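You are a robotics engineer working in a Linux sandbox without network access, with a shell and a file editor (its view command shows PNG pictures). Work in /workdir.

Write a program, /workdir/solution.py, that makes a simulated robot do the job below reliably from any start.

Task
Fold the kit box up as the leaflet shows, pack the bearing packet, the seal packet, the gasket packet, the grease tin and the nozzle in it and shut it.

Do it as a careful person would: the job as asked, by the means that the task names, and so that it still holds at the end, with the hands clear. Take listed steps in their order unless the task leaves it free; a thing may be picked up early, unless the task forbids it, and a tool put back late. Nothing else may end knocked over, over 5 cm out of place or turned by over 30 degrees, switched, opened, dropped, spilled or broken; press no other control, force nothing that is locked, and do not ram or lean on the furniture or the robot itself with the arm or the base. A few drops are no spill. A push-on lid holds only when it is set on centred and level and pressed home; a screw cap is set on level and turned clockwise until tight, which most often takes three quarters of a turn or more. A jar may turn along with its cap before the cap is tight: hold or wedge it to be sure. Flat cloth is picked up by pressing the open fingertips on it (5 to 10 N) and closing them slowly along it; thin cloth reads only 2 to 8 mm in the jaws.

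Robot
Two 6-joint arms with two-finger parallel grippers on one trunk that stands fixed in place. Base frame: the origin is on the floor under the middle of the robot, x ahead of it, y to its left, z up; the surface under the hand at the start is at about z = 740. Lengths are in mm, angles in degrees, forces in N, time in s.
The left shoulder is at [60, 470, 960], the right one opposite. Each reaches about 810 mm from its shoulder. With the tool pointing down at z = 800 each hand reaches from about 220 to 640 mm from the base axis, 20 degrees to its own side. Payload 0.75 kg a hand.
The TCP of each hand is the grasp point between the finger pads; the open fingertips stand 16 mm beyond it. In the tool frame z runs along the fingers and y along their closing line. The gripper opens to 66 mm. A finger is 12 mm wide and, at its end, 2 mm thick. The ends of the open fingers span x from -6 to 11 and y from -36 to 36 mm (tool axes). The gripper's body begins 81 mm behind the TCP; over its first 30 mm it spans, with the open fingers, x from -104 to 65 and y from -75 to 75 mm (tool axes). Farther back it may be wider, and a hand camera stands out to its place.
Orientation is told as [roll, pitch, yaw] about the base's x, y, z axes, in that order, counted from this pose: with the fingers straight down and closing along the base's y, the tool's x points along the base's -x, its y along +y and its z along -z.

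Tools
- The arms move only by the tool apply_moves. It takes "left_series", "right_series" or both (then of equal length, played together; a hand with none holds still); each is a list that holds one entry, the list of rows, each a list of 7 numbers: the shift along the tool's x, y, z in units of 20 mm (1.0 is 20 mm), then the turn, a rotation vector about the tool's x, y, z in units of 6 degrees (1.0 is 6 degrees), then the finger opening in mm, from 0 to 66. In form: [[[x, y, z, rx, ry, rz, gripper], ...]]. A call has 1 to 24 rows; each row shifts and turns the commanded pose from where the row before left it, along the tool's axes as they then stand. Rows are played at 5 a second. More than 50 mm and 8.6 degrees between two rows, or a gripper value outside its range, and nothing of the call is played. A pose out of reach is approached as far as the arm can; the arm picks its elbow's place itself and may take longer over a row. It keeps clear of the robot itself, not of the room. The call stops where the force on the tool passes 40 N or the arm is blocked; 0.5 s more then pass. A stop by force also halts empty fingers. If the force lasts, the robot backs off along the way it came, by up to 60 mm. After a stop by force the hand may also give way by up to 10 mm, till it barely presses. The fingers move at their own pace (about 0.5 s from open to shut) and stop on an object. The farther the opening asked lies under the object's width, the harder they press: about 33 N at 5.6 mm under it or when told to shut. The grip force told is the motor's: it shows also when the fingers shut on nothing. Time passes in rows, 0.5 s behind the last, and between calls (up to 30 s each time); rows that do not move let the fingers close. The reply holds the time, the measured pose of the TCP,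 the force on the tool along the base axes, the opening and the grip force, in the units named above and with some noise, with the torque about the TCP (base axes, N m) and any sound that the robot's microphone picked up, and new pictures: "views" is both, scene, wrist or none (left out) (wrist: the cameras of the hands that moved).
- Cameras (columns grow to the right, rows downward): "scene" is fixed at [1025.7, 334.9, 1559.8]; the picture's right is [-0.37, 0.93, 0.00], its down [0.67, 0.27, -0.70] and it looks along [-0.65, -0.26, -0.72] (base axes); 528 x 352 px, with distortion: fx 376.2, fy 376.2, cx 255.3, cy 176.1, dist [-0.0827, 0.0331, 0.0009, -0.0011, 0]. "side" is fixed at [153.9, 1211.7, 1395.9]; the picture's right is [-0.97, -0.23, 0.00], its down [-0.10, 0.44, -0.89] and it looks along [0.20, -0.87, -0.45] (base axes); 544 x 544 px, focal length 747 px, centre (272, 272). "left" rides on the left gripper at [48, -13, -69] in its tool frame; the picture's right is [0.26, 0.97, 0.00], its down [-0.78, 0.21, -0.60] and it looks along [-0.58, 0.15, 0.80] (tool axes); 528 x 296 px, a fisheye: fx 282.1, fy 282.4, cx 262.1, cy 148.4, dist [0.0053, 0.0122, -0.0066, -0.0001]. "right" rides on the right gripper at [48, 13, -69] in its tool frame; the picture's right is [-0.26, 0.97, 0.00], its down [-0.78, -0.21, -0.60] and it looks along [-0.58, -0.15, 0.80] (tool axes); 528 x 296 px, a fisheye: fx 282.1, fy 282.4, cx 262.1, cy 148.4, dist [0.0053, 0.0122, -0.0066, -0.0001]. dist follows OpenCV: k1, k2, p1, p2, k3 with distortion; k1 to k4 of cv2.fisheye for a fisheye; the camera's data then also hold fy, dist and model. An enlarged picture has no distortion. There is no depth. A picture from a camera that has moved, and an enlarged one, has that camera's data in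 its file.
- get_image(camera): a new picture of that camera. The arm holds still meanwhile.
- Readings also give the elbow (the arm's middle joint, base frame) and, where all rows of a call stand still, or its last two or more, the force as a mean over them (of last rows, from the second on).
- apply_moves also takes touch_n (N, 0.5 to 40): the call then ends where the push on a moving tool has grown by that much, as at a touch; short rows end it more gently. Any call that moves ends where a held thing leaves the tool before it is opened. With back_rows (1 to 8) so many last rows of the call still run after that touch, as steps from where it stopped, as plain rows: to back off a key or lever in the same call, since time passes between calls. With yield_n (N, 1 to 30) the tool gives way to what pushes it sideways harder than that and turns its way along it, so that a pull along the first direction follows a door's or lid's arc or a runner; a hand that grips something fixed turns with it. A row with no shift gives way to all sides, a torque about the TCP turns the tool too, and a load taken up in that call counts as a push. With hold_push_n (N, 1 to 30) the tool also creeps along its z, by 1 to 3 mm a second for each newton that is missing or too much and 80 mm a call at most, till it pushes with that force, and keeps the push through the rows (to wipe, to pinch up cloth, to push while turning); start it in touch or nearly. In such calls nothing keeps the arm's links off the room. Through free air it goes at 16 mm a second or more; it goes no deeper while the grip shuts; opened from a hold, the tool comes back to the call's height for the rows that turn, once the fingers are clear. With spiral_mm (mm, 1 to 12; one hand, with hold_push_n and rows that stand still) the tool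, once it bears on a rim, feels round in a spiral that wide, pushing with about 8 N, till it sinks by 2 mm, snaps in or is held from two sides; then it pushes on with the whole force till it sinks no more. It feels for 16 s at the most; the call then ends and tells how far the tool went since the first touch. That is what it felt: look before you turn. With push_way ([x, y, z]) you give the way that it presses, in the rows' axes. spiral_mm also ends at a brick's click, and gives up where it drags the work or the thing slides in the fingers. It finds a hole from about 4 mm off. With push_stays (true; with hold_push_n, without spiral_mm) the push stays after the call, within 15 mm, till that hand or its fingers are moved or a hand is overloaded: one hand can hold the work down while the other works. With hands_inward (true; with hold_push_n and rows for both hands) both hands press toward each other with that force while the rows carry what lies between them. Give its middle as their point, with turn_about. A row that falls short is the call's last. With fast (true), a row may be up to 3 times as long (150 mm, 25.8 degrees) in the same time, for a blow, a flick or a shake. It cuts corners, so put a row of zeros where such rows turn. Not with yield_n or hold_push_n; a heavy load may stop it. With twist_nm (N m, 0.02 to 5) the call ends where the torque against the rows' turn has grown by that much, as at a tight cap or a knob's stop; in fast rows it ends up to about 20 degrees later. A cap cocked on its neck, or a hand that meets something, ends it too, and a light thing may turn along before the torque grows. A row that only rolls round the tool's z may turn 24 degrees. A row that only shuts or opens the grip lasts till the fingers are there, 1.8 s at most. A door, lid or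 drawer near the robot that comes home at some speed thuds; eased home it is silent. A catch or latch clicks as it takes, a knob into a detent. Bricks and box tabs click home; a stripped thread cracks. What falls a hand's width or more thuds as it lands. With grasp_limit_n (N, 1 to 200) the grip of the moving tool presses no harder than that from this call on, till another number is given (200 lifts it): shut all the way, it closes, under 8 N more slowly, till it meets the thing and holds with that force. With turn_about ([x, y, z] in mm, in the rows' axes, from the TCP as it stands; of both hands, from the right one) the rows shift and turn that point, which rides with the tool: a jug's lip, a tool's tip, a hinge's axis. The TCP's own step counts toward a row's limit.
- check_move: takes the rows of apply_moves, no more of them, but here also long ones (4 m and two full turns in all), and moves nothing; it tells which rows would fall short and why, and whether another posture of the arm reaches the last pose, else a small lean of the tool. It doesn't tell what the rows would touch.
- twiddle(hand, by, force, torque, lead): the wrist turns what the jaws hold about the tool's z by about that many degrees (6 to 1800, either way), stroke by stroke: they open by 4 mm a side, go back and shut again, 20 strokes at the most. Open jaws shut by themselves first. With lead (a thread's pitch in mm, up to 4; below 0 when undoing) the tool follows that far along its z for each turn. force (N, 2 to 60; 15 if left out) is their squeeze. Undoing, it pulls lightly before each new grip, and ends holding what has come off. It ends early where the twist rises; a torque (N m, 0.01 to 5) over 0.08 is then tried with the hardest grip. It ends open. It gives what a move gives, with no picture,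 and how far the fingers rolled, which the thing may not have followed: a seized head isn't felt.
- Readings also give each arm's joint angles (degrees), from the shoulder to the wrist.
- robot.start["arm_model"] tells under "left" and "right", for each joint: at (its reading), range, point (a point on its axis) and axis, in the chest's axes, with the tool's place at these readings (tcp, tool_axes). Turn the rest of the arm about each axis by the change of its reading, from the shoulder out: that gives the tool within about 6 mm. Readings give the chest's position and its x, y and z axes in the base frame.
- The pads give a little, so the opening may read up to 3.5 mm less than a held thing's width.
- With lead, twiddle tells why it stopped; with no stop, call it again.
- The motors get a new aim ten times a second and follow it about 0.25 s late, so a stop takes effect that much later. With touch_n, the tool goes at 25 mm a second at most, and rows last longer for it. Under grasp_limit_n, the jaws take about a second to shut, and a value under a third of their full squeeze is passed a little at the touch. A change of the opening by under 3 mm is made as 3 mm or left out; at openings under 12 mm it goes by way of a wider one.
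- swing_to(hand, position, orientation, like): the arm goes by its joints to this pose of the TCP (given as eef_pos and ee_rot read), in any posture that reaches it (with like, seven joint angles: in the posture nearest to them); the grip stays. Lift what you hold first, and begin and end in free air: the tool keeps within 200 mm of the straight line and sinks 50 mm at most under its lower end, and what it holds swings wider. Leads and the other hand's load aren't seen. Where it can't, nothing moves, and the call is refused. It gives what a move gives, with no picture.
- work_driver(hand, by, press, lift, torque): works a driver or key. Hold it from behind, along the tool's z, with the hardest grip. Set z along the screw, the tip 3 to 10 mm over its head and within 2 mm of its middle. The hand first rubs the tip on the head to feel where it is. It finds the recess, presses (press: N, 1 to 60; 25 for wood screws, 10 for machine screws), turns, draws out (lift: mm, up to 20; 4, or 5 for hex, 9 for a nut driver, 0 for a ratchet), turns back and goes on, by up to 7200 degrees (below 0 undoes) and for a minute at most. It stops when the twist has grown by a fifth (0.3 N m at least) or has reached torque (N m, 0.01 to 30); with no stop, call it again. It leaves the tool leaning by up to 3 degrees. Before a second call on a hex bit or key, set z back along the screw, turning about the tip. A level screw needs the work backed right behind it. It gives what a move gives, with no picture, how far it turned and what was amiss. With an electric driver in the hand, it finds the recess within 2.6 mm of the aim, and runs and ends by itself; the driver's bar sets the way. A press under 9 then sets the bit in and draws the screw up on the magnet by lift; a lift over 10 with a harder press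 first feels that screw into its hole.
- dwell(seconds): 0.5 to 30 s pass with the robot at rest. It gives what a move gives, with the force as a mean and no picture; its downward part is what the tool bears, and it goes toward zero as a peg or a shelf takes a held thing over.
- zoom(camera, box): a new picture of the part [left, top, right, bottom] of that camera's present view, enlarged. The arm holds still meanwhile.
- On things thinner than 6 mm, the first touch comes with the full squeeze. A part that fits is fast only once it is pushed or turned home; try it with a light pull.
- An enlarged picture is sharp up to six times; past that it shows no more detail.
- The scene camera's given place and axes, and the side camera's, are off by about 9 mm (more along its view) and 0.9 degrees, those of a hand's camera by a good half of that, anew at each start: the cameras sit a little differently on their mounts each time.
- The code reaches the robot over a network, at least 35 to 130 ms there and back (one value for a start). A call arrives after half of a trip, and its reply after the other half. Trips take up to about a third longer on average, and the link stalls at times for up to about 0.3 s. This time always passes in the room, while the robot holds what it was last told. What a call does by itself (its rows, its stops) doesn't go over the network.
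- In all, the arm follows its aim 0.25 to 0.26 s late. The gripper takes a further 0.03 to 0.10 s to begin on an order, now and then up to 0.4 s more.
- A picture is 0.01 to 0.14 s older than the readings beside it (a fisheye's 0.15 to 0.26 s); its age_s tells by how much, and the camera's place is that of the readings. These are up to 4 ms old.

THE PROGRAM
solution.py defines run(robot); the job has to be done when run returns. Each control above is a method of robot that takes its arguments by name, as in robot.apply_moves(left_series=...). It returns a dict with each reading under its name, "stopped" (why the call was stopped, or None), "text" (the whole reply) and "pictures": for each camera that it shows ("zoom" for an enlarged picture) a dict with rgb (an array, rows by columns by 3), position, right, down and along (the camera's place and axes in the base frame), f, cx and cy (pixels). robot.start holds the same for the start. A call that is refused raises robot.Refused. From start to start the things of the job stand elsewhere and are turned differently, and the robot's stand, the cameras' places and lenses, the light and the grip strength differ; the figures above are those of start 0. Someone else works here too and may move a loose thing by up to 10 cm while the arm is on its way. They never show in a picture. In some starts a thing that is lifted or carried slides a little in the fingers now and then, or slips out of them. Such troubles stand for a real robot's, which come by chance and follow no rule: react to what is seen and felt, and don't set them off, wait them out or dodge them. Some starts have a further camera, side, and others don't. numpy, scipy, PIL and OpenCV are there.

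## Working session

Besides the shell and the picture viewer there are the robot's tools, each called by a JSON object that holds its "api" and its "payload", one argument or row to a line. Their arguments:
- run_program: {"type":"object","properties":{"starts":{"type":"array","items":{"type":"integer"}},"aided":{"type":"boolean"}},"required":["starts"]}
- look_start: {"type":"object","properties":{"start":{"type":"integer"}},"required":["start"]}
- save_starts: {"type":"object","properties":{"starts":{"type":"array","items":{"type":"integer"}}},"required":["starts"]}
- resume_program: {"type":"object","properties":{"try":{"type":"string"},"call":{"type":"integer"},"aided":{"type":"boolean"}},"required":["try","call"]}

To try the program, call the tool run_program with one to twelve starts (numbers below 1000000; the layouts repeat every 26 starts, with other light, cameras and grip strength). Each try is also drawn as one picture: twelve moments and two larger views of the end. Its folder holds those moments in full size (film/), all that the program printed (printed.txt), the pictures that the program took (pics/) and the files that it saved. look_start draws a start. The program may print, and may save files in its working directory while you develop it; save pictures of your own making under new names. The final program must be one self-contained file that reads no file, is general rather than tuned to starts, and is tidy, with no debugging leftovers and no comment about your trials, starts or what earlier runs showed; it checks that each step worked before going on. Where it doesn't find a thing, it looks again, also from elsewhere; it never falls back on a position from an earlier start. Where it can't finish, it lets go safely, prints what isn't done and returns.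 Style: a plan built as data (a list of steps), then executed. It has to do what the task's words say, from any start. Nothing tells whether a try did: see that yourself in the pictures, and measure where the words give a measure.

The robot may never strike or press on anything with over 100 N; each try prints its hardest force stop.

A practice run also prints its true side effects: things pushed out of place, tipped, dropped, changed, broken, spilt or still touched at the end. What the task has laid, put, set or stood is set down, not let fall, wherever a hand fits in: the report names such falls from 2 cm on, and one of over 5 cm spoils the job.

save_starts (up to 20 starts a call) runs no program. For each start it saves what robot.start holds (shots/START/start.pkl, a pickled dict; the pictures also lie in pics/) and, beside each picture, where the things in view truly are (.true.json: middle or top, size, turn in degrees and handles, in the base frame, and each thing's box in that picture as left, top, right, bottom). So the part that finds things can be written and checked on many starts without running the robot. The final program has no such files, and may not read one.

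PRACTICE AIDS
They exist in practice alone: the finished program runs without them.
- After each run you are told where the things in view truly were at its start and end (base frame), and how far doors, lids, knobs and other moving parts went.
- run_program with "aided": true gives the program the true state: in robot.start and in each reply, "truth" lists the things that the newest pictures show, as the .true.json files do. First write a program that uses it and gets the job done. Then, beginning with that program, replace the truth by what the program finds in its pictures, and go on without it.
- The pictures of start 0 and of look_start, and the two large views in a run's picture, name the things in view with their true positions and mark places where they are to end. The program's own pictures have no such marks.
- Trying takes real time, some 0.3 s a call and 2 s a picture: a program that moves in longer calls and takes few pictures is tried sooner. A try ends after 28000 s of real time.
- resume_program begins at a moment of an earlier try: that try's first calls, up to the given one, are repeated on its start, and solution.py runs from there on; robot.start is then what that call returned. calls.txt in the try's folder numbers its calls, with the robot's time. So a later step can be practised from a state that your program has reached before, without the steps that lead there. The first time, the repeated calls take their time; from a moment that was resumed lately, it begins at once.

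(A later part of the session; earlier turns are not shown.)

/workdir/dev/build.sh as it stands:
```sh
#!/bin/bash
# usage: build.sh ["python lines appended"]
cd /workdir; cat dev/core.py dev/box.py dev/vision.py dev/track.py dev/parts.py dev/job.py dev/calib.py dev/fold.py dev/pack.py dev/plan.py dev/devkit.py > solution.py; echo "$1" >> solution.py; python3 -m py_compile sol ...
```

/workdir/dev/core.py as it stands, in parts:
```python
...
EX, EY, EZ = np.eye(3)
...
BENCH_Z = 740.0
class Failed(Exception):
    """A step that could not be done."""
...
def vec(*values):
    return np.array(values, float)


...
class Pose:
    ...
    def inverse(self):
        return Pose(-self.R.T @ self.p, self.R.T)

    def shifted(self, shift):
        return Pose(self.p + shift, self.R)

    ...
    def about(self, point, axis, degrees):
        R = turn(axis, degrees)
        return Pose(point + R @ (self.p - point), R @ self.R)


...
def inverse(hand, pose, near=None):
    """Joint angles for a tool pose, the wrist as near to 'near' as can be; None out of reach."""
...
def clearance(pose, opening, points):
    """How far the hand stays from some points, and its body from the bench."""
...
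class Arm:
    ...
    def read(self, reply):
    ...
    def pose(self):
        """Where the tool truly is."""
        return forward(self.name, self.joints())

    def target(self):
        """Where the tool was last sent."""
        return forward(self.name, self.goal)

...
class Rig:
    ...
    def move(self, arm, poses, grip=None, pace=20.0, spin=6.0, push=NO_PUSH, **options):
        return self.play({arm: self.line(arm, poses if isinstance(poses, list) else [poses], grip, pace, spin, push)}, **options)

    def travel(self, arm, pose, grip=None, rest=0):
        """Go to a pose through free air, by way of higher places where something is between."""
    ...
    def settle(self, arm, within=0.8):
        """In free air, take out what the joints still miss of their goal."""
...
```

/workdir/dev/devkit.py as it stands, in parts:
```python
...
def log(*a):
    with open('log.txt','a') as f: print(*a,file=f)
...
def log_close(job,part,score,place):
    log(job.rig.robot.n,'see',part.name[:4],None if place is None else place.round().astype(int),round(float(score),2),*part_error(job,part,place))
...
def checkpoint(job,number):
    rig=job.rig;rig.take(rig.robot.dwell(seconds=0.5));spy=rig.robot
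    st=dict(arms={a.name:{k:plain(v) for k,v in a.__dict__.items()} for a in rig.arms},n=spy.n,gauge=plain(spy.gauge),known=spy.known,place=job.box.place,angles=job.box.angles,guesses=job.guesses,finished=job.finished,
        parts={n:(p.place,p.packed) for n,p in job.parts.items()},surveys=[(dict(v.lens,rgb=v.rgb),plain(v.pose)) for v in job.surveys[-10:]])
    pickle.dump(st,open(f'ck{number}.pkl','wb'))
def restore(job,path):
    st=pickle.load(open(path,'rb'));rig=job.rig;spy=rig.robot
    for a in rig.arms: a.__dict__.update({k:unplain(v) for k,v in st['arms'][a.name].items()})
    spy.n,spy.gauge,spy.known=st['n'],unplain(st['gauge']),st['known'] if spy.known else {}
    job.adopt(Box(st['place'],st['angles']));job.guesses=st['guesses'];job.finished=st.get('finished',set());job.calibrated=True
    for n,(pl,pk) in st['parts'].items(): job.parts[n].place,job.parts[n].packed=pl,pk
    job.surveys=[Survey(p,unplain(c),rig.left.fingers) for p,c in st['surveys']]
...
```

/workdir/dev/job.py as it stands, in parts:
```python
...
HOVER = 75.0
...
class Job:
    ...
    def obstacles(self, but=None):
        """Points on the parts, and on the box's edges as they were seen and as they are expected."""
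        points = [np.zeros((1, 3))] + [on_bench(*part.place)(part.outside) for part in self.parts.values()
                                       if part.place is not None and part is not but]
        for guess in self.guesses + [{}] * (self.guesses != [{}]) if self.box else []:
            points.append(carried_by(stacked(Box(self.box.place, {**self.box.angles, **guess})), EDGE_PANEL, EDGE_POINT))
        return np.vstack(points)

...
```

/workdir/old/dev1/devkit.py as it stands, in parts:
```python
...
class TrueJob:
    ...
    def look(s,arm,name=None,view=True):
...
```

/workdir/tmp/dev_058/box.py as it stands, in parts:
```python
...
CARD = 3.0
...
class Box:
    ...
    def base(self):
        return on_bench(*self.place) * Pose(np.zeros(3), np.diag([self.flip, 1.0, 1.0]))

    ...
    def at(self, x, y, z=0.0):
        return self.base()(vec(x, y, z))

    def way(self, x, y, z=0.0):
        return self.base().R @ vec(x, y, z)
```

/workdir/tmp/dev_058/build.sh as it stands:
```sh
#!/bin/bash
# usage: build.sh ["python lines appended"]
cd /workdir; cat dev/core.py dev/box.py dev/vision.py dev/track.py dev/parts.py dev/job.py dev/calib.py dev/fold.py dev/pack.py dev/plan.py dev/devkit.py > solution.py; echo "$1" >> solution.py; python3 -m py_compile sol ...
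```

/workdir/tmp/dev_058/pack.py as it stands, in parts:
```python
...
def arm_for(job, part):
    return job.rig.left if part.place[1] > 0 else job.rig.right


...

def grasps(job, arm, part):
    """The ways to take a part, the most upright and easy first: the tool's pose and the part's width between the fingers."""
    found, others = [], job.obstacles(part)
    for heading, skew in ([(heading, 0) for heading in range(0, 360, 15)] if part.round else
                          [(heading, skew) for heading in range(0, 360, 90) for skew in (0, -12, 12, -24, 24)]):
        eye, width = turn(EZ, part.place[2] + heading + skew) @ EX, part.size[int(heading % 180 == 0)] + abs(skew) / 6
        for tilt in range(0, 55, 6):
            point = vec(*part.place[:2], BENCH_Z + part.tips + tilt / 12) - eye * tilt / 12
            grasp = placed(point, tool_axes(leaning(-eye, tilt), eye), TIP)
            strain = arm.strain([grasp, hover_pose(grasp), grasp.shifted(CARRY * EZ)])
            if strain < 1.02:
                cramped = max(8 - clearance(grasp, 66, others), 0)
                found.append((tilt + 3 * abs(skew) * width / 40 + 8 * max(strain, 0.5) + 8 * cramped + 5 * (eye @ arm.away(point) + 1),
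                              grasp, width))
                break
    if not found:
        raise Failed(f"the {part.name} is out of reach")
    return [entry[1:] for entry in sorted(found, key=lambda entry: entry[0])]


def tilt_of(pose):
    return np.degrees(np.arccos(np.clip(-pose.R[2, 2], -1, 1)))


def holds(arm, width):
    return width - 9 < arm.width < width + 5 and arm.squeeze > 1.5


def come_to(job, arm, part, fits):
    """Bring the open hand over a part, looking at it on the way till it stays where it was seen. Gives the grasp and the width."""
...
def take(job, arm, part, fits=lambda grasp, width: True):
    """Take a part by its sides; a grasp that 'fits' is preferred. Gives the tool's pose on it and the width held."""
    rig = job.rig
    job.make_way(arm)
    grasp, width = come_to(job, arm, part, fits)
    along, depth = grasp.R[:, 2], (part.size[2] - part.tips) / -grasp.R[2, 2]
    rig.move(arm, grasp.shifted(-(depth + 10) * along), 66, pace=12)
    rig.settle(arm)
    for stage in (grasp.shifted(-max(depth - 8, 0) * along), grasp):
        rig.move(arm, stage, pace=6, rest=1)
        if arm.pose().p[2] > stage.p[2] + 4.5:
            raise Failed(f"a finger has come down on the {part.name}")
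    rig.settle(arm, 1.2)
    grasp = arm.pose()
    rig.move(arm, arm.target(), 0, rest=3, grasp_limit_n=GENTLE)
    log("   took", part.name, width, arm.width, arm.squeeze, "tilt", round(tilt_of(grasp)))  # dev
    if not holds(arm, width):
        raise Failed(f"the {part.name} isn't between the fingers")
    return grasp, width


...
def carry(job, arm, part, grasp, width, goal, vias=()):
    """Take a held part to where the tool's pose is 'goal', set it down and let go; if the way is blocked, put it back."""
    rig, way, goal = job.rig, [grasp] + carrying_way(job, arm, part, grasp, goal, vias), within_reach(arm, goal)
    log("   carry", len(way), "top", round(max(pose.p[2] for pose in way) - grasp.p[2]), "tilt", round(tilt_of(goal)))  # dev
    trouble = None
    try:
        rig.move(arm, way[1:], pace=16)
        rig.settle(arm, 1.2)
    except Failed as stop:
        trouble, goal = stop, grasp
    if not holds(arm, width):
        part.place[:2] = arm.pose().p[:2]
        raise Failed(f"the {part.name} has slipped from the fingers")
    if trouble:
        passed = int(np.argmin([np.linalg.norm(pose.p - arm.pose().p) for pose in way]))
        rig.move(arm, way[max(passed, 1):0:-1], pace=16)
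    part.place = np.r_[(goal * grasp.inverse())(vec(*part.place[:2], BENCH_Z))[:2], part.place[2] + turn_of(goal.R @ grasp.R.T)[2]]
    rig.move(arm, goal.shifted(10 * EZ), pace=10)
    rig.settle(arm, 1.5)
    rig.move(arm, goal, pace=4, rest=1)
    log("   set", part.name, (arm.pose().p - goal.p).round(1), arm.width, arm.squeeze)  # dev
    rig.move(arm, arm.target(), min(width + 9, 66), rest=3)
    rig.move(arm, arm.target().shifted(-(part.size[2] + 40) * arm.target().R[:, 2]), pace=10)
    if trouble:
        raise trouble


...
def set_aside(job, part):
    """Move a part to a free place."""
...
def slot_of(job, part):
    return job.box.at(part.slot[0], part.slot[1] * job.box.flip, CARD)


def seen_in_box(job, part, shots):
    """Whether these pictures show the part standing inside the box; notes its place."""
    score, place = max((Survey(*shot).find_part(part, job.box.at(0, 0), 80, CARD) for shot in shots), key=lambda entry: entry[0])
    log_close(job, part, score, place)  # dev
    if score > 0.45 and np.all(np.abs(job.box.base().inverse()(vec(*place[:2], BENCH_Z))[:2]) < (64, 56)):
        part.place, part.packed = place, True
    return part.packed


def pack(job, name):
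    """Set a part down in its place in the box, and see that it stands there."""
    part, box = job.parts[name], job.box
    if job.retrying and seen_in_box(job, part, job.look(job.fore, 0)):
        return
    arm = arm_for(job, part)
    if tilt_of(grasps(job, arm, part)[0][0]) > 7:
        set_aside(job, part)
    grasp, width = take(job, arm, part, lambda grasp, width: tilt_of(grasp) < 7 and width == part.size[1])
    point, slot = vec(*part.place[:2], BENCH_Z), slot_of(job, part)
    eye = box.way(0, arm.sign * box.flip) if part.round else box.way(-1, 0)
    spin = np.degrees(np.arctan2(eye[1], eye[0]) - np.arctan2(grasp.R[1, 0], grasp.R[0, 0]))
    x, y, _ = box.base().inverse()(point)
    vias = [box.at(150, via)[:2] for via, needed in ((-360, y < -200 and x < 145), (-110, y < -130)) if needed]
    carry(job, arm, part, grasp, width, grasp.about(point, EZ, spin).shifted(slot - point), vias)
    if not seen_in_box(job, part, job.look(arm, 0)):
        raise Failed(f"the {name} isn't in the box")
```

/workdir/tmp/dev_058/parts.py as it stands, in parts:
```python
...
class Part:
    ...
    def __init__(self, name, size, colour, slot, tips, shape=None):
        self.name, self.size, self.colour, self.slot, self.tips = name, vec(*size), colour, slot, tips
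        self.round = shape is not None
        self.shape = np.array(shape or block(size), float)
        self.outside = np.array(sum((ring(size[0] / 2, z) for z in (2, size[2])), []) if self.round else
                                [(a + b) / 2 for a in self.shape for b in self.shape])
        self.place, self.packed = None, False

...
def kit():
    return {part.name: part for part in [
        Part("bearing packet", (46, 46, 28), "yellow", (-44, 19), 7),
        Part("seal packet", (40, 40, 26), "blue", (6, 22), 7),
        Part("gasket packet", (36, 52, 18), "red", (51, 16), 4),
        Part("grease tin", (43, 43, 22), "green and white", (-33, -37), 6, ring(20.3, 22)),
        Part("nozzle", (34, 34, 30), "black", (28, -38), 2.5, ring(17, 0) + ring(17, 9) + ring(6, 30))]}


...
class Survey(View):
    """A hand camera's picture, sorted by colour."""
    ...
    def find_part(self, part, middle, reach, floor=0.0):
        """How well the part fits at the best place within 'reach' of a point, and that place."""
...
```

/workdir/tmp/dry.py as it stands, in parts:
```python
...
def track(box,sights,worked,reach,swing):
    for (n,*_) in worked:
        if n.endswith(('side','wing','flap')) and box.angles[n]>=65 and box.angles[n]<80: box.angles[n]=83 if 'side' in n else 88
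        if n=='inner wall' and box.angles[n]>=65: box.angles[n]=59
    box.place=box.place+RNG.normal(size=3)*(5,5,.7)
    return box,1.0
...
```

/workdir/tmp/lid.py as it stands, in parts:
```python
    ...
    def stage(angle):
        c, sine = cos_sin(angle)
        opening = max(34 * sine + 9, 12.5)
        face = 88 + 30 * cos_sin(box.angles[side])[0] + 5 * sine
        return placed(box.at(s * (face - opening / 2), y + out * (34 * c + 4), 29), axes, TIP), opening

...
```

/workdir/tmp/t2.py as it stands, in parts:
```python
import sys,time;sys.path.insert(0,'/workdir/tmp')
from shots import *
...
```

```bash
cd /workdir; sed -n 330,620p dev/fold.py; cat tmp/dry.py
```

```text
TRAY = {**{f"{word} {name}": 89.5 for word in SIDES.values() for name in ("side", "front ear")}, "near back ear": 87, "far back ear": 87}


def crease_wall_top(job):
    """Press the inner wall flat back onto the front wall, which makes the crease between that and the wall's top give."""
    rig, box, arm = job.rig, job.box, job.fore

    def pose(top, inner):
        point = box.frames({"wall top": top, "inner wall": inner})["inner wall"](vec(0, 170.3, 0))
        return stand_pose(box, box.base().inverse()(point), -1, 16)

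    centre_box(job)
    job.make_way(job.aft)
    hold_down(rig, {job.aft: prop_pose(job.aft, box.at(0, -110, CARD))}, 16)
    way = [pose(0, inner) for inner in np.linspace(box.angles["inner wall"] - 22, 152, 12)]
    job.expect({"wall top": 9, "inner wall": 85})
    rig.travel(arm, way[0].shifted(box.way(0, 15, 50)), 0)
    rig.move(arm, way[0], pace=12)
    rig.move(arm, way[1:], push=box.way(0, -1, -1))
    rig.move(arm, pose(28, 154), pace=3, push=-22 * EZ, rest=3)
    trace(job, "flat")  # dev
    rig.move(arm, [arm.target()] + way[::-2] + [way[0].shifted(box.way(0, 15, 50))])
    lift_off(rig, job.aft)
    job.look(arm)


def raise_front_wall(job):
    """Pull the front wall up by the standing inner wall: first with the base held down beside the crease, then from farther off."""
    rig, box, arm = job.rig, job.box, job.fore

    def pose(wall, slope):
        frame = box.frames({"front wall": wall, "inner wall": slope - box.angles["wall top"] - wall})["inner wall"]
        return placed(frame(vec(0, 157, CARD / 2)), tool_axes(frame.R @ vec(wall / 200, -1, 0), box.way(-1, 0)), TIP)

    if box.angles["front wall"] < 33:
        centre_box(job)
        start = box.angles["front wall"], min(sum(box.angles[name] for name in FRONT), 112)
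        grasp = pose(*start)
        rig.travel(arm, grasp.shifted(-50 * grasp.R[:, 2]), 50)
        rig.move(arm, grasp, pace=12)
        job.expect({"front wall": 38, "inner wall": 65})
        if start[0] < 8:
            hold_down(rig, {job.aft: prop_pose(job.aft, box.at(0, 15, CARD), 20)}, 28)
            rig.move(arm, grasp, 0, rest=2, grasp_limit_n=30)
            way, start = np.linspace((start[0], min(start[1], 86)), (45, 90), 12), (22, 90)
            pulls = [np.interp(wall, (0, 8, 20, 40), (0, 7, 7, 2)) * EZ for wall, _ in way]
            rig.move(arm, [pose(*stage) for stage in way], push=pulls, rest=1)
            rig.move(arm, pose(*start))
            lift_off(rig, job.aft)
        hold_down(rig, {job.aft: prop_pose(job.aft, box.at(0, -130, CARD))}, 22)
        rig.move(arm, arm.target(), 0, rest=2, grasp_limit_n=20)
        rig.move(arm, [pose(*stage).shifted(-2 * EZ) for stage in np.linspace(start, (90, 124), 14)[1:]], push=box.way(0, -2), rest=1)
        trace(job, "raised")  # dev
        rig.move(arm, [pose(*stage) for stage in np.linspace((90, 124), (46, 108), 6)[1:]])
        unpinch(rig, arm, 44, 40)
        lift_off(rig, job.aft)
        job.look(arm)
    if box.angles["front wall"] < 30:
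        raise Failed("the front wall doesn't stay up")


def roll_wall_over(job, x):
    """Push the inner wall over the ears with one finger, then close the other on the front wall and squeeze the two together."""
    rig, box, arm = job.rig, job.box, job.fore
    axes = tool_axes(-EZ, box.way(-1, 0))

    def pose(stage):
        tip = box.frames(dict(zip(FRONT, stage)))["inner wall"](vec(x, 169, 0))
        return placed(tip + box.way(0, stage[3] / 2), axes, TIP)

    last = [box.angles[name] for name in FRONT] + [66]
    rig.travel(arm, pose(last).shifted(box.way(0, 25, 45)), 66)
    rig.move(arm, pose(last).shifted(box.way(0, 25)))
    for stage, push in (((74, 14, max(last[1] + last[2] + 6, 76), 66), (0, -0.6, -1)), ((79, 22, 100, 62), (0, 0, -3)),
                        ((86, 35, 105, 36), (0, 0, -4)), ((90, 55, 102, 24), (0, 0, -4))):
        way, last = np.linspace(last, stage, 9)[1:], stage
        rig.move(arm, [pose(each) for each in way], list(way[:, 3]), push=box.way(*push), rest=1, grasp_limit_n=30)
        trace(job, str(np.round(stage)))  # dev
    for opening, height in ((22, 22), (16, 20), (11, 19), (9, 18)):
        grasp = placed(box.at(x, 83 - opening / 2, height), axes, TIP)
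        rig.move(arm, grasp, opening - 7, pace=2, push=-6 * EZ, rest=2, grasp_limit_n=200)
    for _ in range(4):
        trace(job, "squeezed")  # dev
        if arm.width < 10.5:
            break
        rig.move(arm, grasp, arm.width + 6, push=-9 * EZ, rest=3)
        rig.move(arm, grasp, 0, push=-9 * EZ, rest=4)
    if not 6 < arm.width < 15:
        raise Failed("the inner wall hasn't come down over the ears")


def press_tabs_home(job):
    """Press on the doubled wall's top with one hand while the other squeezes and loosens it, till the tabs click."""
    rig, box, fore, aft = job.rig, job.box, job.fore, job.aft
    axes, seen_at, crest, landed = tool_axes(leaning(box.way(1, 0.35), 28), box.way(0.35, -1)), fore.pose().p, 79.0, False
    hold, rig.heard = fore.eased(), ""
    rig.travel(aft, placed(box.at(-88, 36, 103), axes, TIP), 0)
    rig.move(fore, hold, 15, rest=2, grasp_limit_n=5)
    rig.move(fore, hold, 0, rest=8, grasp_limit_n=5)
    for press in (30, 32, 34, 29, 35, 32, 35, 32):
        try:
            if not landed:
                top = placed(box.at(-68, crest + (fore.pose().p - seen_at) @ box.way(0, 1), 51), axes, TIP)
                rig.move(aft, top.shifted(10 * EZ), pace=10)
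                rig.settle(aft)
                rig.move(aft, top, pace=3, rest=1)
            for force in (12, press):
                rig.move(aft, top, push=-force * EZ, rest=3)
                across, height = (aft.pose()(TIP) - top(TIP)) @ np.column_stack([box.way(0, 1), EZ])
                landed = height > -6
                if not landed:
                    crest += 2.5 if across < 0 else -2.5
                    rig.move(aft, [aft.eased(), aft.eased().shifted(12 * EZ)], rest=1)
                    break
            trace(job, f"pressed {crest}")  # dev
            for opening, squeeze in ((0, 30), (14, 5)) if landed else ():
                rig.move(fore, hold, opening, rest=5, grasp_limit_n=squeeze)
                trace(job, f"grip {opening}")  # dev
        except Stopped:
            pass
        if "click" in rig.heard:
            break
    rig.move(aft, [aft.eased(), aft.eased().shifted(17 * EZ)], rest=1)
    rig.move(fore, hold, 24, rest=2)
    lift_off(rig, fore, aft)


def lock_front_wall(job):
    """Fold the wall's top and the inner wall down over the ears, and lock the tabs in the base."""
    rig, box = job.rig, job.box
    job.finished |= set(TRAY)
    if box.angles["front wall"] < 85:
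        centre_box(job)
        job.make_way(job.aft)
        hold_down(rig, {job.aft: prop_pose(job.aft, box.at(0, -110, CARD))}, 22)
        sprung = {"front wall": 50, "wall top": 20, "inner wall": 68, **{name: box.angles[name] for name in TRAY}}
        try:
            roll_wall_over(job, 45)
            lift_off(rig, job.aft)
            box.angles.update(TRAY, **dict(zip(FRONT, (91, 59, 121))))
            job.finished |= set(FRONT)
            job.look(job.aft, -110)
            press_tabs_home(job)
            if "click" not in rig.heard:
                raise Failed("the tabs haven't clicked")
        finally:
            job.finished -= set(FRONT)
            box.angles.update(sprung)
            job.expect({**LOCKED, **TRAY}, sprung)
        job.look(job.fore)
    if box.angles["front wall"] < 85:
        raise Failed("the front wall hasn't locked")
    box.angles.update(LOCKED)
    job.finished |= set(FRONT)


# ---------------------------------------------------------------- the back wall and the lid

def on_lid(box, wall, lid, back, lean=25):
    """Steep shut fingers with their tips on the lid's outside, so far from its crease."""
    return stand_pose(box, box.base().inverse()(box.frames({"back wall": wall, "lid": lid})["lid"](vec(-25, -129 - back, 0))), 1, lean)


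def behind_lid(box, wall, lid, off=0.0):
    """Steep shut fingers behind the lid's end, or on its top once it leans forward."""
    edge = box.frames({"back wall": wall, "lid": lid})["lid"](vec(-25, -282.6, -2 - off))
    c, s = cos_sin(max(wall + lid, 90))
    return stand_pose(box, box.base().inverse()(edge) + 28 * vec(0, c, -s), 1, 25)


def reach_behind(job, pose):
    job.rig.travel(job.aft, pose.shifted(job.box.way(0, -30, 90)), 0)
    job.rig.move(job.aft, [pose.shifted(job.box.way(0, -30, -5)), pose])


def push_lid(job, *corners, **options):
    """Lead the lid from behind along straight lines through (back wall, lid) angles."""
    way = [stage for a, b in zip(corners, corners[1:]) for stage in np.linspace(a, b, int(np.abs(np.subtract(b, a)).sum() / 5.5) + 2)[1:]]
    job.rig.move(job.aft, [behind_lid(job.box, *stage) for stage in way], **options)


def raise_back_wall(job):
    """Hold the tray down, lift the lid by its near wing, then push it from behind till the back wall stands and the lid's crease gives."""
    rig, box, arm = job.rig, job.box, job.aft

    def pose(wall, lid):
        frame = box.frames({"back wall": wall, "lid": lid})["near wing"]
        return placed(frame(vec(-100, -225, CARD / 2)), tool_axes(leaning(box.way(0, 1), 40 - 0.5 * (wall + lid)), box.way(0, -1)), TIP)

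    job.finished |= {"lid flap", "near wing", "far wing"}
    if box.angles["back wall"] < 10:
        centre_box(job, arm)
    job.make_way(job.fore)
    hold_down(rig, {job.fore: stand_pose(box, (45, 27, CARD), -1, 20)}, 22)
    if box.angles["back wall"] < 20:
        job.expect({"back wall": 25, "lid": 0})
        pinch(rig, arm, pose(box.angles["back wall"], box.angles["lid"]), 36, 14, 55)
        pulls = [np.interp(i, (0, 1, 6), (1, 2.5, 0.7)) * EZ for i in range(13)]
        rig.move(arm, [pose(wall, 3) for wall in np.linspace(box.angles["back wall"], 66, 14)[1:]], push=pulls, rest=1)
        trace(job, "lifted")  # dev
        rig.move(arm, [pose(wall, 0) for wall in np.linspace(66, 30, 7)[1:]])
        unpinch(rig, arm, 30, 55)
        job.look(arm)
        if box.angles["back wall"] < 12:
            raise Failed("the back wall's crease hasn't given")
    reach_behind(job, behind_lid(box, box.angles["back wall"], box.angles["lid"]))
    job.expect({"back wall": 35, "lid": 9})
    push_lid(job, (box.angles["back wall"], box.angles["lid"]), (90, 0), rest=1)
    push_lid(job, (90, 0), (90, 28), push=box.way(0, 2), rest=1)
    trace(job, "broken")  # dev
    push_lid(job, (90, 28), (90, 8), (40, 6))
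    rig.move(arm, [arm.target().shifted(box.way(0, -25)), arm.target().shifted(box.way(0, -30, 70))])
    box.angles.update(job.guesses[0])
    lift_off(rig, job.fore)
    job.look(arm)
    if box.angles["back wall"] < 20:
        raise Failed("the back wall doesn't stay up")


def lid_gap(box):
    """The degrees that the lid lacks of lying level."""
    return 180 - box.angles["back wall"] - box.angles["lid"]


def lower_lid(job):
    """Bring the lid down from behind till the wings are in, while the other hand keeps the box from sliding."""
    rig, box, aft = job.rig, job.box, job.aft
    wall, lid = box.angles["back wall"], box.angles["lid"]
    if lid < 35:
        reach_behind(job, behind_lid(box, wall, lid))
        push_lid(job, (wall, lid), (88, max(lid, 10)), (88, 58), rest=1)
    else:
        way = [on_lid(box, angle, 0, -6, 35) for angle in np.linspace(wall - 8, 92, 9)]
        reach_behind(job, way[0].shifted(5 * EZ))
        rig.move(aft, way, push=box.way(0, 1.5), rest=1)
        rig.move(aft, [on_lid(box, 90, 64, back, 35) for back in (2, 15, 45)] + [behind_lid(box, 88, 66)], pace=7, rest=1)


def tuck_flap(job):
    """Bend the lid's flap back with one hand and lower the lid with the other, till the flap's edge is behind the front wall."""
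    rig, box, fore, aft = job.rig, job.box, job.fore, job.aft

    def pose(lid, flap, down):
        point = box.frames({"back wall": 88, "lid": lid - 2.3, "lid flap": flap})["lid flap"](vec(20, -282.6 - down, 0))
        return stand_pose(box, box.base().inverse()(point), -1, 52)

    rig.move(fore, [fore.eased(), stand_pose(box, (20, 102, 74), -1, 52), stand_pose(box, (20, 102, 92), -1, 52)])
    push_lid(job, (88, 64), (88, 72.5), rest=1)
    if aft.pose().p[2] > aft.target().p[2] + 14:
        raise Failed("the wings don't go in")
    rig.move(fore, [pose(72.5, flap, 27) for flap in np.linspace(box.angles["lid flap"] - 12, 112, 6)], pace=8, rest=1)
    trace(job, "tucked")  # dev
    way = np.linspace((72.5, 112, 27), (83, 108, 19), 7)[1:]
    rig.play({fore: rig.line(fore, [pose(*stage) for stage in way]), aft: rig.line(aft, [behind_lid(box, 88, stage[0]) for stage in way])}, rest=1)
    trace(job, "entered")  # dev
    rig.move(fore, stand_pose(box, (20, 120, 92), -1, 52))
    if aft.pose().p[2] > aft.target().p[2] + 14:
        raise Failed("the flap doesn't go in")


def shut_lid(job):
    """Lower the lid, tuck its flap in and press it home; see that it stays shut with the hands clear."""
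    rig, box, fore, aft = job.rig, job.box, job.fore, job.aft
    if lid_gap(box) > 3:
        job.make_way(fore)
        try:
            if lid_gap(box) > 15:
                hold_down(rig, {fore: stand_pose(box, (20, 77, 51), -1, 52)}, 6)
                lower_lid(job)
                trace(job, "half")  # dev
                tuck_flap(job)
            else:
                rig.travel(aft, behind_lid(box, 88, 70), 0)
            for press in (3, 8):
                rig.move(aft, behind_lid(box, 89, 91, -2), pace=4, push=-press * EZ, rest=2)
            trace(job, "home")  # dev
            rig.move(aft, [aft.eased(), aft.eased().shifted(20 * EZ)], pace=3)
            lift_off(rig, aft)
        finally:
            job.expect({"back wall": 88, "lid": 91}, {"back wall": 50, "lid": 53})
        job.look(fore, 0)
    if lid_gap(box) > 3:
        raise Failed("the lid isn't shut")
# kinematic dry run: python3 tmp/dry.py layout...
import sys,os,pickle,importlib.util,numpy as np,glob,json,traceback,time
os.makedirs('/tmp/dry',exist_ok=True);os.chdir('/tmp/dry')
sp=importlib.util.spec_from_file_location('S','/workdir/solution.py');S=importlib.util.module_from_spec(sp);sp.loader.exec_module(S)
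class Mock:
    class Refused(Exception): pass
    def __init__(s):
        s.cmd={h:S.Pose([330,300*k,980],S.DOWN) for h,k in(('left',1),('right',-1))};s.w={h:66 for h in s.cmd};s.q={};s.floor=0;s.rows=0;s.start=s.reply()
    def reply(s):
        r=dict(text='',stopped=None,pictures={k:{} for k in('scene','left','right','zoom')})
        for h,c in s.cmd.items():
            q=S.inverse(h,c,s.q.get(h))
            if q is None: S.log('MOCK: command out of reach',h,c.p.round());q=s.q[h]
            else: q=q+S.sag(q)
            s.q[h]=q;P=S.forward(h,q)
            r.update({h+'_joint angles':np.insert(q,2,0),h+'_eef_pos':P.p,h+'_ee_rot':S.Rotation.from_matrix(P.R@S.DOWN).as_euler('xyz',degrees=True),h+'_width':max(s.w[h],7),h+'_gripper_force':9,h+'_wrist_force':[0,0,0]})
        return r
    def apply_moves(s,**k):
        for h in s.cmd:
            for row in k.get(h+'_series',[[]])[0]:
                c=s.cmd[h];s.cmd[h]=S.Pose(c.p+c.R@np.array(row[:3])*20,c.R@S.turn_by(np.array(row[3:6])*6));s.w[h]=row[6];assert 0<=row[6]<=66;s.rows+=1
        return s.reply()
    def swing_to(s,hand,position,orientation,like): s.cmd[hand]=S.Pose(position,S.Rotation.from_euler('xyz',orientation,degrees=True).as_matrix()@S.DOWN);return s.reply()
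    def __getattr__(s,n): return lambda **k:s.reply()
S.print=lambda *a,**k:print(*a,**k) if k else 0;S.JOINT_FRICTION*=0;S.keep_shot=lambda *a:0;S.checkpoint=lambda *a:0;S.holds=lambda *a:True;S.Sight=lambda *a:0;S.log_look=lambda *a:0
def track(box,sights,worked,reach,swing):
    for (n,*_) in worked:
        if n.endswith(('side','wing','flap')) and box.angles[n]>=65 and box.angles[n]<80: box.angles[n]=83 if 'side' in n else 88
        if n=='inner wall' and box.angles[n]>=65: box.angles[n]=59
    box.place=box.place+RNG.normal(size=3)*(5,5,.7)
    return box,1.0
S.track_box=track
class Sv:
    def __init__(s,*a): pass
    def find_part(s,part,m,reach,floor=0): return .9,(TR[part.name] if part.place is None else part.place).copy()
    def from_above(s,*a): return [np.ones(3)]
S.Survey=Sv;ph=S.press_tabs_home
def pth(job): ph(job);job.rig.heard='click'
S.press_tabs_home=pth
rt=S.Arm.rows_to;warn=[0]
def rows_to(s,q,*a):
    P=S.forward(s.name,q)
    if q[4]<6 or np.abs(q-s.goal).max()>25 or (P.p[0]<235 and P.p[2]<840 and abs(P.p[1])<330):
        warn[0]+=1
        if warn[0]%10==1: S.log('MOCK: wrist/platform',s.name,q.round(),P.p.round())
    return rt(s,q,*a)
S.Arm.rows_to=rows_to
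def first(job):
    for a in job.rig.arms: job.rig.swing(a,S.rest_pose(a))
    job.adopt(S.Box(TR['kit box']));job.calibrated=True
S.PLAN[0]=('a',first);S.PLAN[1]=('b',lambda job:0);S.TRIES=1
for L in sys.argv[1:]:
    RNG=np.random.default_rng(int(L));TR={}
    for f in glob.glob(f'/workdir/shots/{L}/pics/*.true.json'):
        for t in json.load(open(f))['things']:
            if 'centre' in t: TR[t['name']]=np.r_[t['centre'][:2],S.wrap(t.get('yaw',0)+(180 if t['name']=='kit box' else 90 if 'gasket' in t['name'] else 0))]
    for n in S.kit(): TR.setdefault(n,S.vec(480,400 if 'pack' in n else -420,0))
    if os.path.exists('log.txt'): os.remove('log.txt')
    m=Mock();t0=time.time();S.run(m);t=open('log.txt').read();i=t.find('Traceback');os.replace('log.txt',f'log{L}.txt')
    step='';out=[]
    for l in t.split('\n'):
        if l.startswith('=='): step=l.split()[1]
        if any(k in l for k in('MOCK','TROUBLE','tight')) and sum(o.startswith(step+':') for o in out)<2: out.append(step+':'+l.strip()[:230])
    print(L,t.split('\n')[-2],'rows',m.rows,'tops',[l.split()[3]+'/'+l.split()[5] for l in t.split('\n') if l.startswith('   carry')],*['\n   '+o for o in out])
    if i>=0: print('\n'.join(l[:150] for l in t[i:].split('\n') if not l.strip().startswith(('~','^')))[-700:])
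```

```bash
cd /workdir; cat > tmp/ed1.py <<'EOF'
import re
def sub(path,a,b,n=1):
    s=open(path).read(); assert s.count(a)>=1,(path,a); assert n!=1 or s.count(a)==1,(path,a,s.count(a)); open(path,'w').write(s.replace(a,b))
P='dev/parts.py'
sub(P,'"yellow", (-44, 19), 7)','"yellow", (-48, 19), 7)')
sub(P,'"red", (51, 16), 4)','"red", (54, 16), 4)')
sub(P,'self.place, self.packed = None, False','self.place, self.floor, self.lifted = None, 0.0, False')
K='dev/pack.py'
sub(K,'point = vec(*part.place[:2], BENCH_Z + part.tips + tilt / 12) - eye * tilt / 12','point = vec(*part.place[:2], BENCH_Z + part.floor + part.tips + tilt / 12) - eye * tilt / 12')
sub(K,'''    for stage in (grasp.shifted(-max(depth - 8, 0) * along), grasp):
        rig.move(arm, stage, pace=6, rest=1)
        if arm.pose().p[2] > stage.p[2] + 4.5:
            raise Failed(f"a finger has come down on the {part.name}")
    rig.settle(arm, 1.2)
''','''    rig.move(arm, grasp, pace=6, rest=2)
    log("   down", part.name, (arm.pose().p - grasp.p).round(1))  # dev
    if arm.pose().p[2] > grasp.p[2] + 8:
        raise Failed(f"a finger has come down on the {part.name}")
    rig.settle(arm, 1.2)
''')
sub(K,'''    trouble = None
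    try:
        rig.move(arm, way[1:], pace=16)
        rig.settle(arm, 1.2)
    except Failed as stop:
        trouble, goal = stop, grasp
''','''    trouble, rig.carrying, part.lifted = None, True, True
    try:
        rig.move(arm, way[1:], pace=16)
        rig.settle(arm, 1.2)
    except Failed as stop:
        trouble, goal = stop, grasp
    finally:
        rig.carrying = False
''')
s=open(K).read()
i=s.index('def seen_in_box');s=s[:i]+'''def seen_in_box(job, part, shots):
    """Whether these pictures show the part standing inside the box; notes its place."""
    score, place = max((Survey(*shot).find_part(part, job.box.at(0, 0), 80, CARD) for shot in shots), key=lambda entry: entry[0])
    log_close(job, part, score, place)  # dev
    if score < 0.5 or np.any(np.abs(job.box.base().inverse()(vec(*place[:2], BENCH_Z))[:2]) > (68, 60)):
        return False
    if any(other is not part and other.floor and np.linalg.norm(other.place[:2] - place[:2]) < 28 for other in job.parts.values()):
        return False
    part.place, part.floor = place, CARD
    return True


def pack(job, name):
    """Set a part down in its place in the box, and see that it stands there."""
    part, box = job.parts[name], job.box
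    if part.lifted and job.retrying and seen_in_box(job, part, job.look(job.fore, 0)):
        return
    arm = arm_for(job, part)
    if tilt_of(grasps(job, arm, part)[0][0]) > 7:
        set_aside(job, part)
    grasp, width = take(job, arm, part, lambda grasp, width: tilt_of(grasp) < 7 and width == part.size[1])
    point, slot = vec(*part.place[:2], BENCH_Z), slot_of(job, part)
    eye = box.way(0, arm.sign * box.flip) if part.round else box.way(-1, 0)
    spin = np.degrees(np.arctan2(eye[1], eye[0]) - np.arctan2(grasp.R[1, 0], grasp.R[0, 0]))
    x, y, _ = box.base().inverse()(point)
    vias = [box.at(150, via)[:2] for via, needed in ((-360, y < -200 and x < 145), (-110, y < -130)) if needed]
    carry(job, arm, part, grasp, width, grasp.about(point, EZ, spin).shifted(slot - point), vias)
    if not seen_in_box(job, part, job.look(arm, 0)):
        raise Failed(f"the {name} isn't in the box")
'''
open(K,'w').write(s)
D='dev/devkit.py'
sub(D,'parts={n:(p.place,p.packed) for n,p in job.parts.items()}','parts={n:(p.place,p.floor) for n,p in job.parts.items()}')
sub(D,'job.parts[n].place,job.parts[n].packed=pl,pk','job.parts[n].place,job.parts[n].floor=pl,CARD*bool(pk)')
sub('tmp/dry.py','def track(box,sights,worked,reach,swing):','def track(box,sights,loose,worked,reach,swing):')
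EOF
python3 tmp/ed1.py; grep -n "packed" dev/*.py; dev/build.sh; python3 tmp/dry.py 0 5 15 17
```

```text
dev/parts.py:18:    """A thing to be packed: its size, its colour, its place in the box and where it was last seen (x, y, turn)."""
dev/plan.py:66:    print("The box is folded, packed and shut.")
0 END @837 7s cpu 7 rows 6660 tops ['38/0', '59/0', '59/0', '59/0', '78/0', '83/0']
5 END @871 14s cpu 14 rows 6915 tops ['38/0', '38/6', '59/0', '38/36', '59/0', '59/4', '78/0', '83/0']
15 END @966 21s cpu 22 rows 7757 tops ['38/0', '38/0', '38/0', '38/0', '38/0', '95/0', '63/0', '78/0', '59/0', '59/0']
17 END @895 29s cpu 29 rows 7140 tops ['38/0', '95/0', '38/24', '58/0', '38/54', '78/2', '59/0', '59/0']
```

```bash
cd /workdir; cat > tmp/edlib.py <<'EOF'
def sub(path,a,b,n=1):
    path='/workdir/dev/'+path if '/' not in path else path
    s=open(path).read(); assert s.count(a)>=1,(path,a); assert n!=1 or s.count(a)==1,(path,a,s.count(a)); open(path,'w').write(s.replace(a,b))
def cut(path,start,end,new):
    path='/workdir/dev/'+path if '/' not in path else path
    s=open(path).read(); i=s.index(start); j=s.index(end,i+1) if end else len(s); open(path,'w').write(s[:i]+new+s[j:])
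EOF
cat > tmp/ed2.py <<'EOF'
import sys;sys.path.insert(0,'/workdir/tmp')
from edlib import *
sub('parts.py','self.place, self.floor, self.lifted = None, 0.0, False','self.place, self.floor, self.lifted, self.fallen = None, 0.0, False, False')
K='pack.py'
sub(K,'cramped = max(8 - clearance(grasp, 66, others), 0)','cramped = max(8 - clearance(grasp, opening_for(part, width), others), 0)')
sub(K,'''def grasps(job, arm, part):''','''def opening_for(part, width):
    return min(width + 12, 66) if part.floor else 66


def grasps(job, arm, part):''')
sub(K,'''    grasp, width = come_to(job, arm, part, fits)
    along, depth = grasp.R[:, 2], (part.size[2] - part.tips) / -grasp.R[2, 2]
    rig.move(arm, grasp.shifted(-(depth + 10) * along), 66, pace=12)
''','''    if part.floor:
        grasp, width = grasps(job, arm, part)[0]
        rig.travel(arm, grasp.shifted(HOVER * EZ), opening_for(part, width))
    else:
        grasp, width = come_to(job, arm, part, fits)
    along, depth = grasp.R[:, 2], (part.size[2] - part.tips) / -grasp.R[2, 2]
    rig.move(arm, grasp.shifted(-(depth + 10) * along), pace=12)
''')
sub(K,'''        part.place[:2] = arm.pose().p[:2]
''','''        part.place[:2], part.floor, part.fallen = arm.pose().p[:2], 0.0, True
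''')
sub(K,'''    rig.move(arm, arm.target(), min(width + 9, 66), rest=3)
''','''    part.fallen = not holds(arm, width)
    rig.move(arm, arm.target(), min(width + 9, 66), rest=3)
''')
sub(K,'''    if part.lifted and job.retrying and seen_in_box(job, part, job.look(job.fore, 0)):
        return
    arm = arm_for(job, part)
    if tilt_of(grasps(job, arm, part)[0][0]) > 7:
        set_aside(job, part)
''','''    if part.lifted and job.retrying and seen_in_box(job, part, job.look(job.fore, 0)):
        arm = job.fore
        grasp, width = grasps(job, arm, part)[0]
        if not part.fallen or clearance(grasp, opening_for(part, width), job.obstacles(part)) < -1:
            return
    else:
        arm, part.floor = arm_for(job, part), 0.0
        if tilt_of(grasps(job, arm, part)[0][0]) > 7:
            set_aside(job, part)
''')
sub(K,'point, slot = vec(*part.place[:2], BENCH_Z), slot_of(job, part)','point, slot = vec(*part.place[:2], BENCH_Z + part.floor), slot_of(job, part)')
EOF
python3 tmp/ed2.py; dev/build.sh; python3 tmp/dry.py 1 2 10
```

```text
1 END @916 8s cpu 8 rows 7337 tops ['38/0', '38/0', '38/12', '59/0', '59/0', '59/6', '38/12', '78/0', '83/0']
2 END @874 15s cpu 15 rows 6968 tops ['38/12', '38/0', '59/0', '59/0', '59/8', '78/0', '83/0']
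10 END @873 23s cpu 23 rows 6986 tops ['38/0', '38/0', '59/0', '59/0', '59/4', '78/0', '83/0']
```

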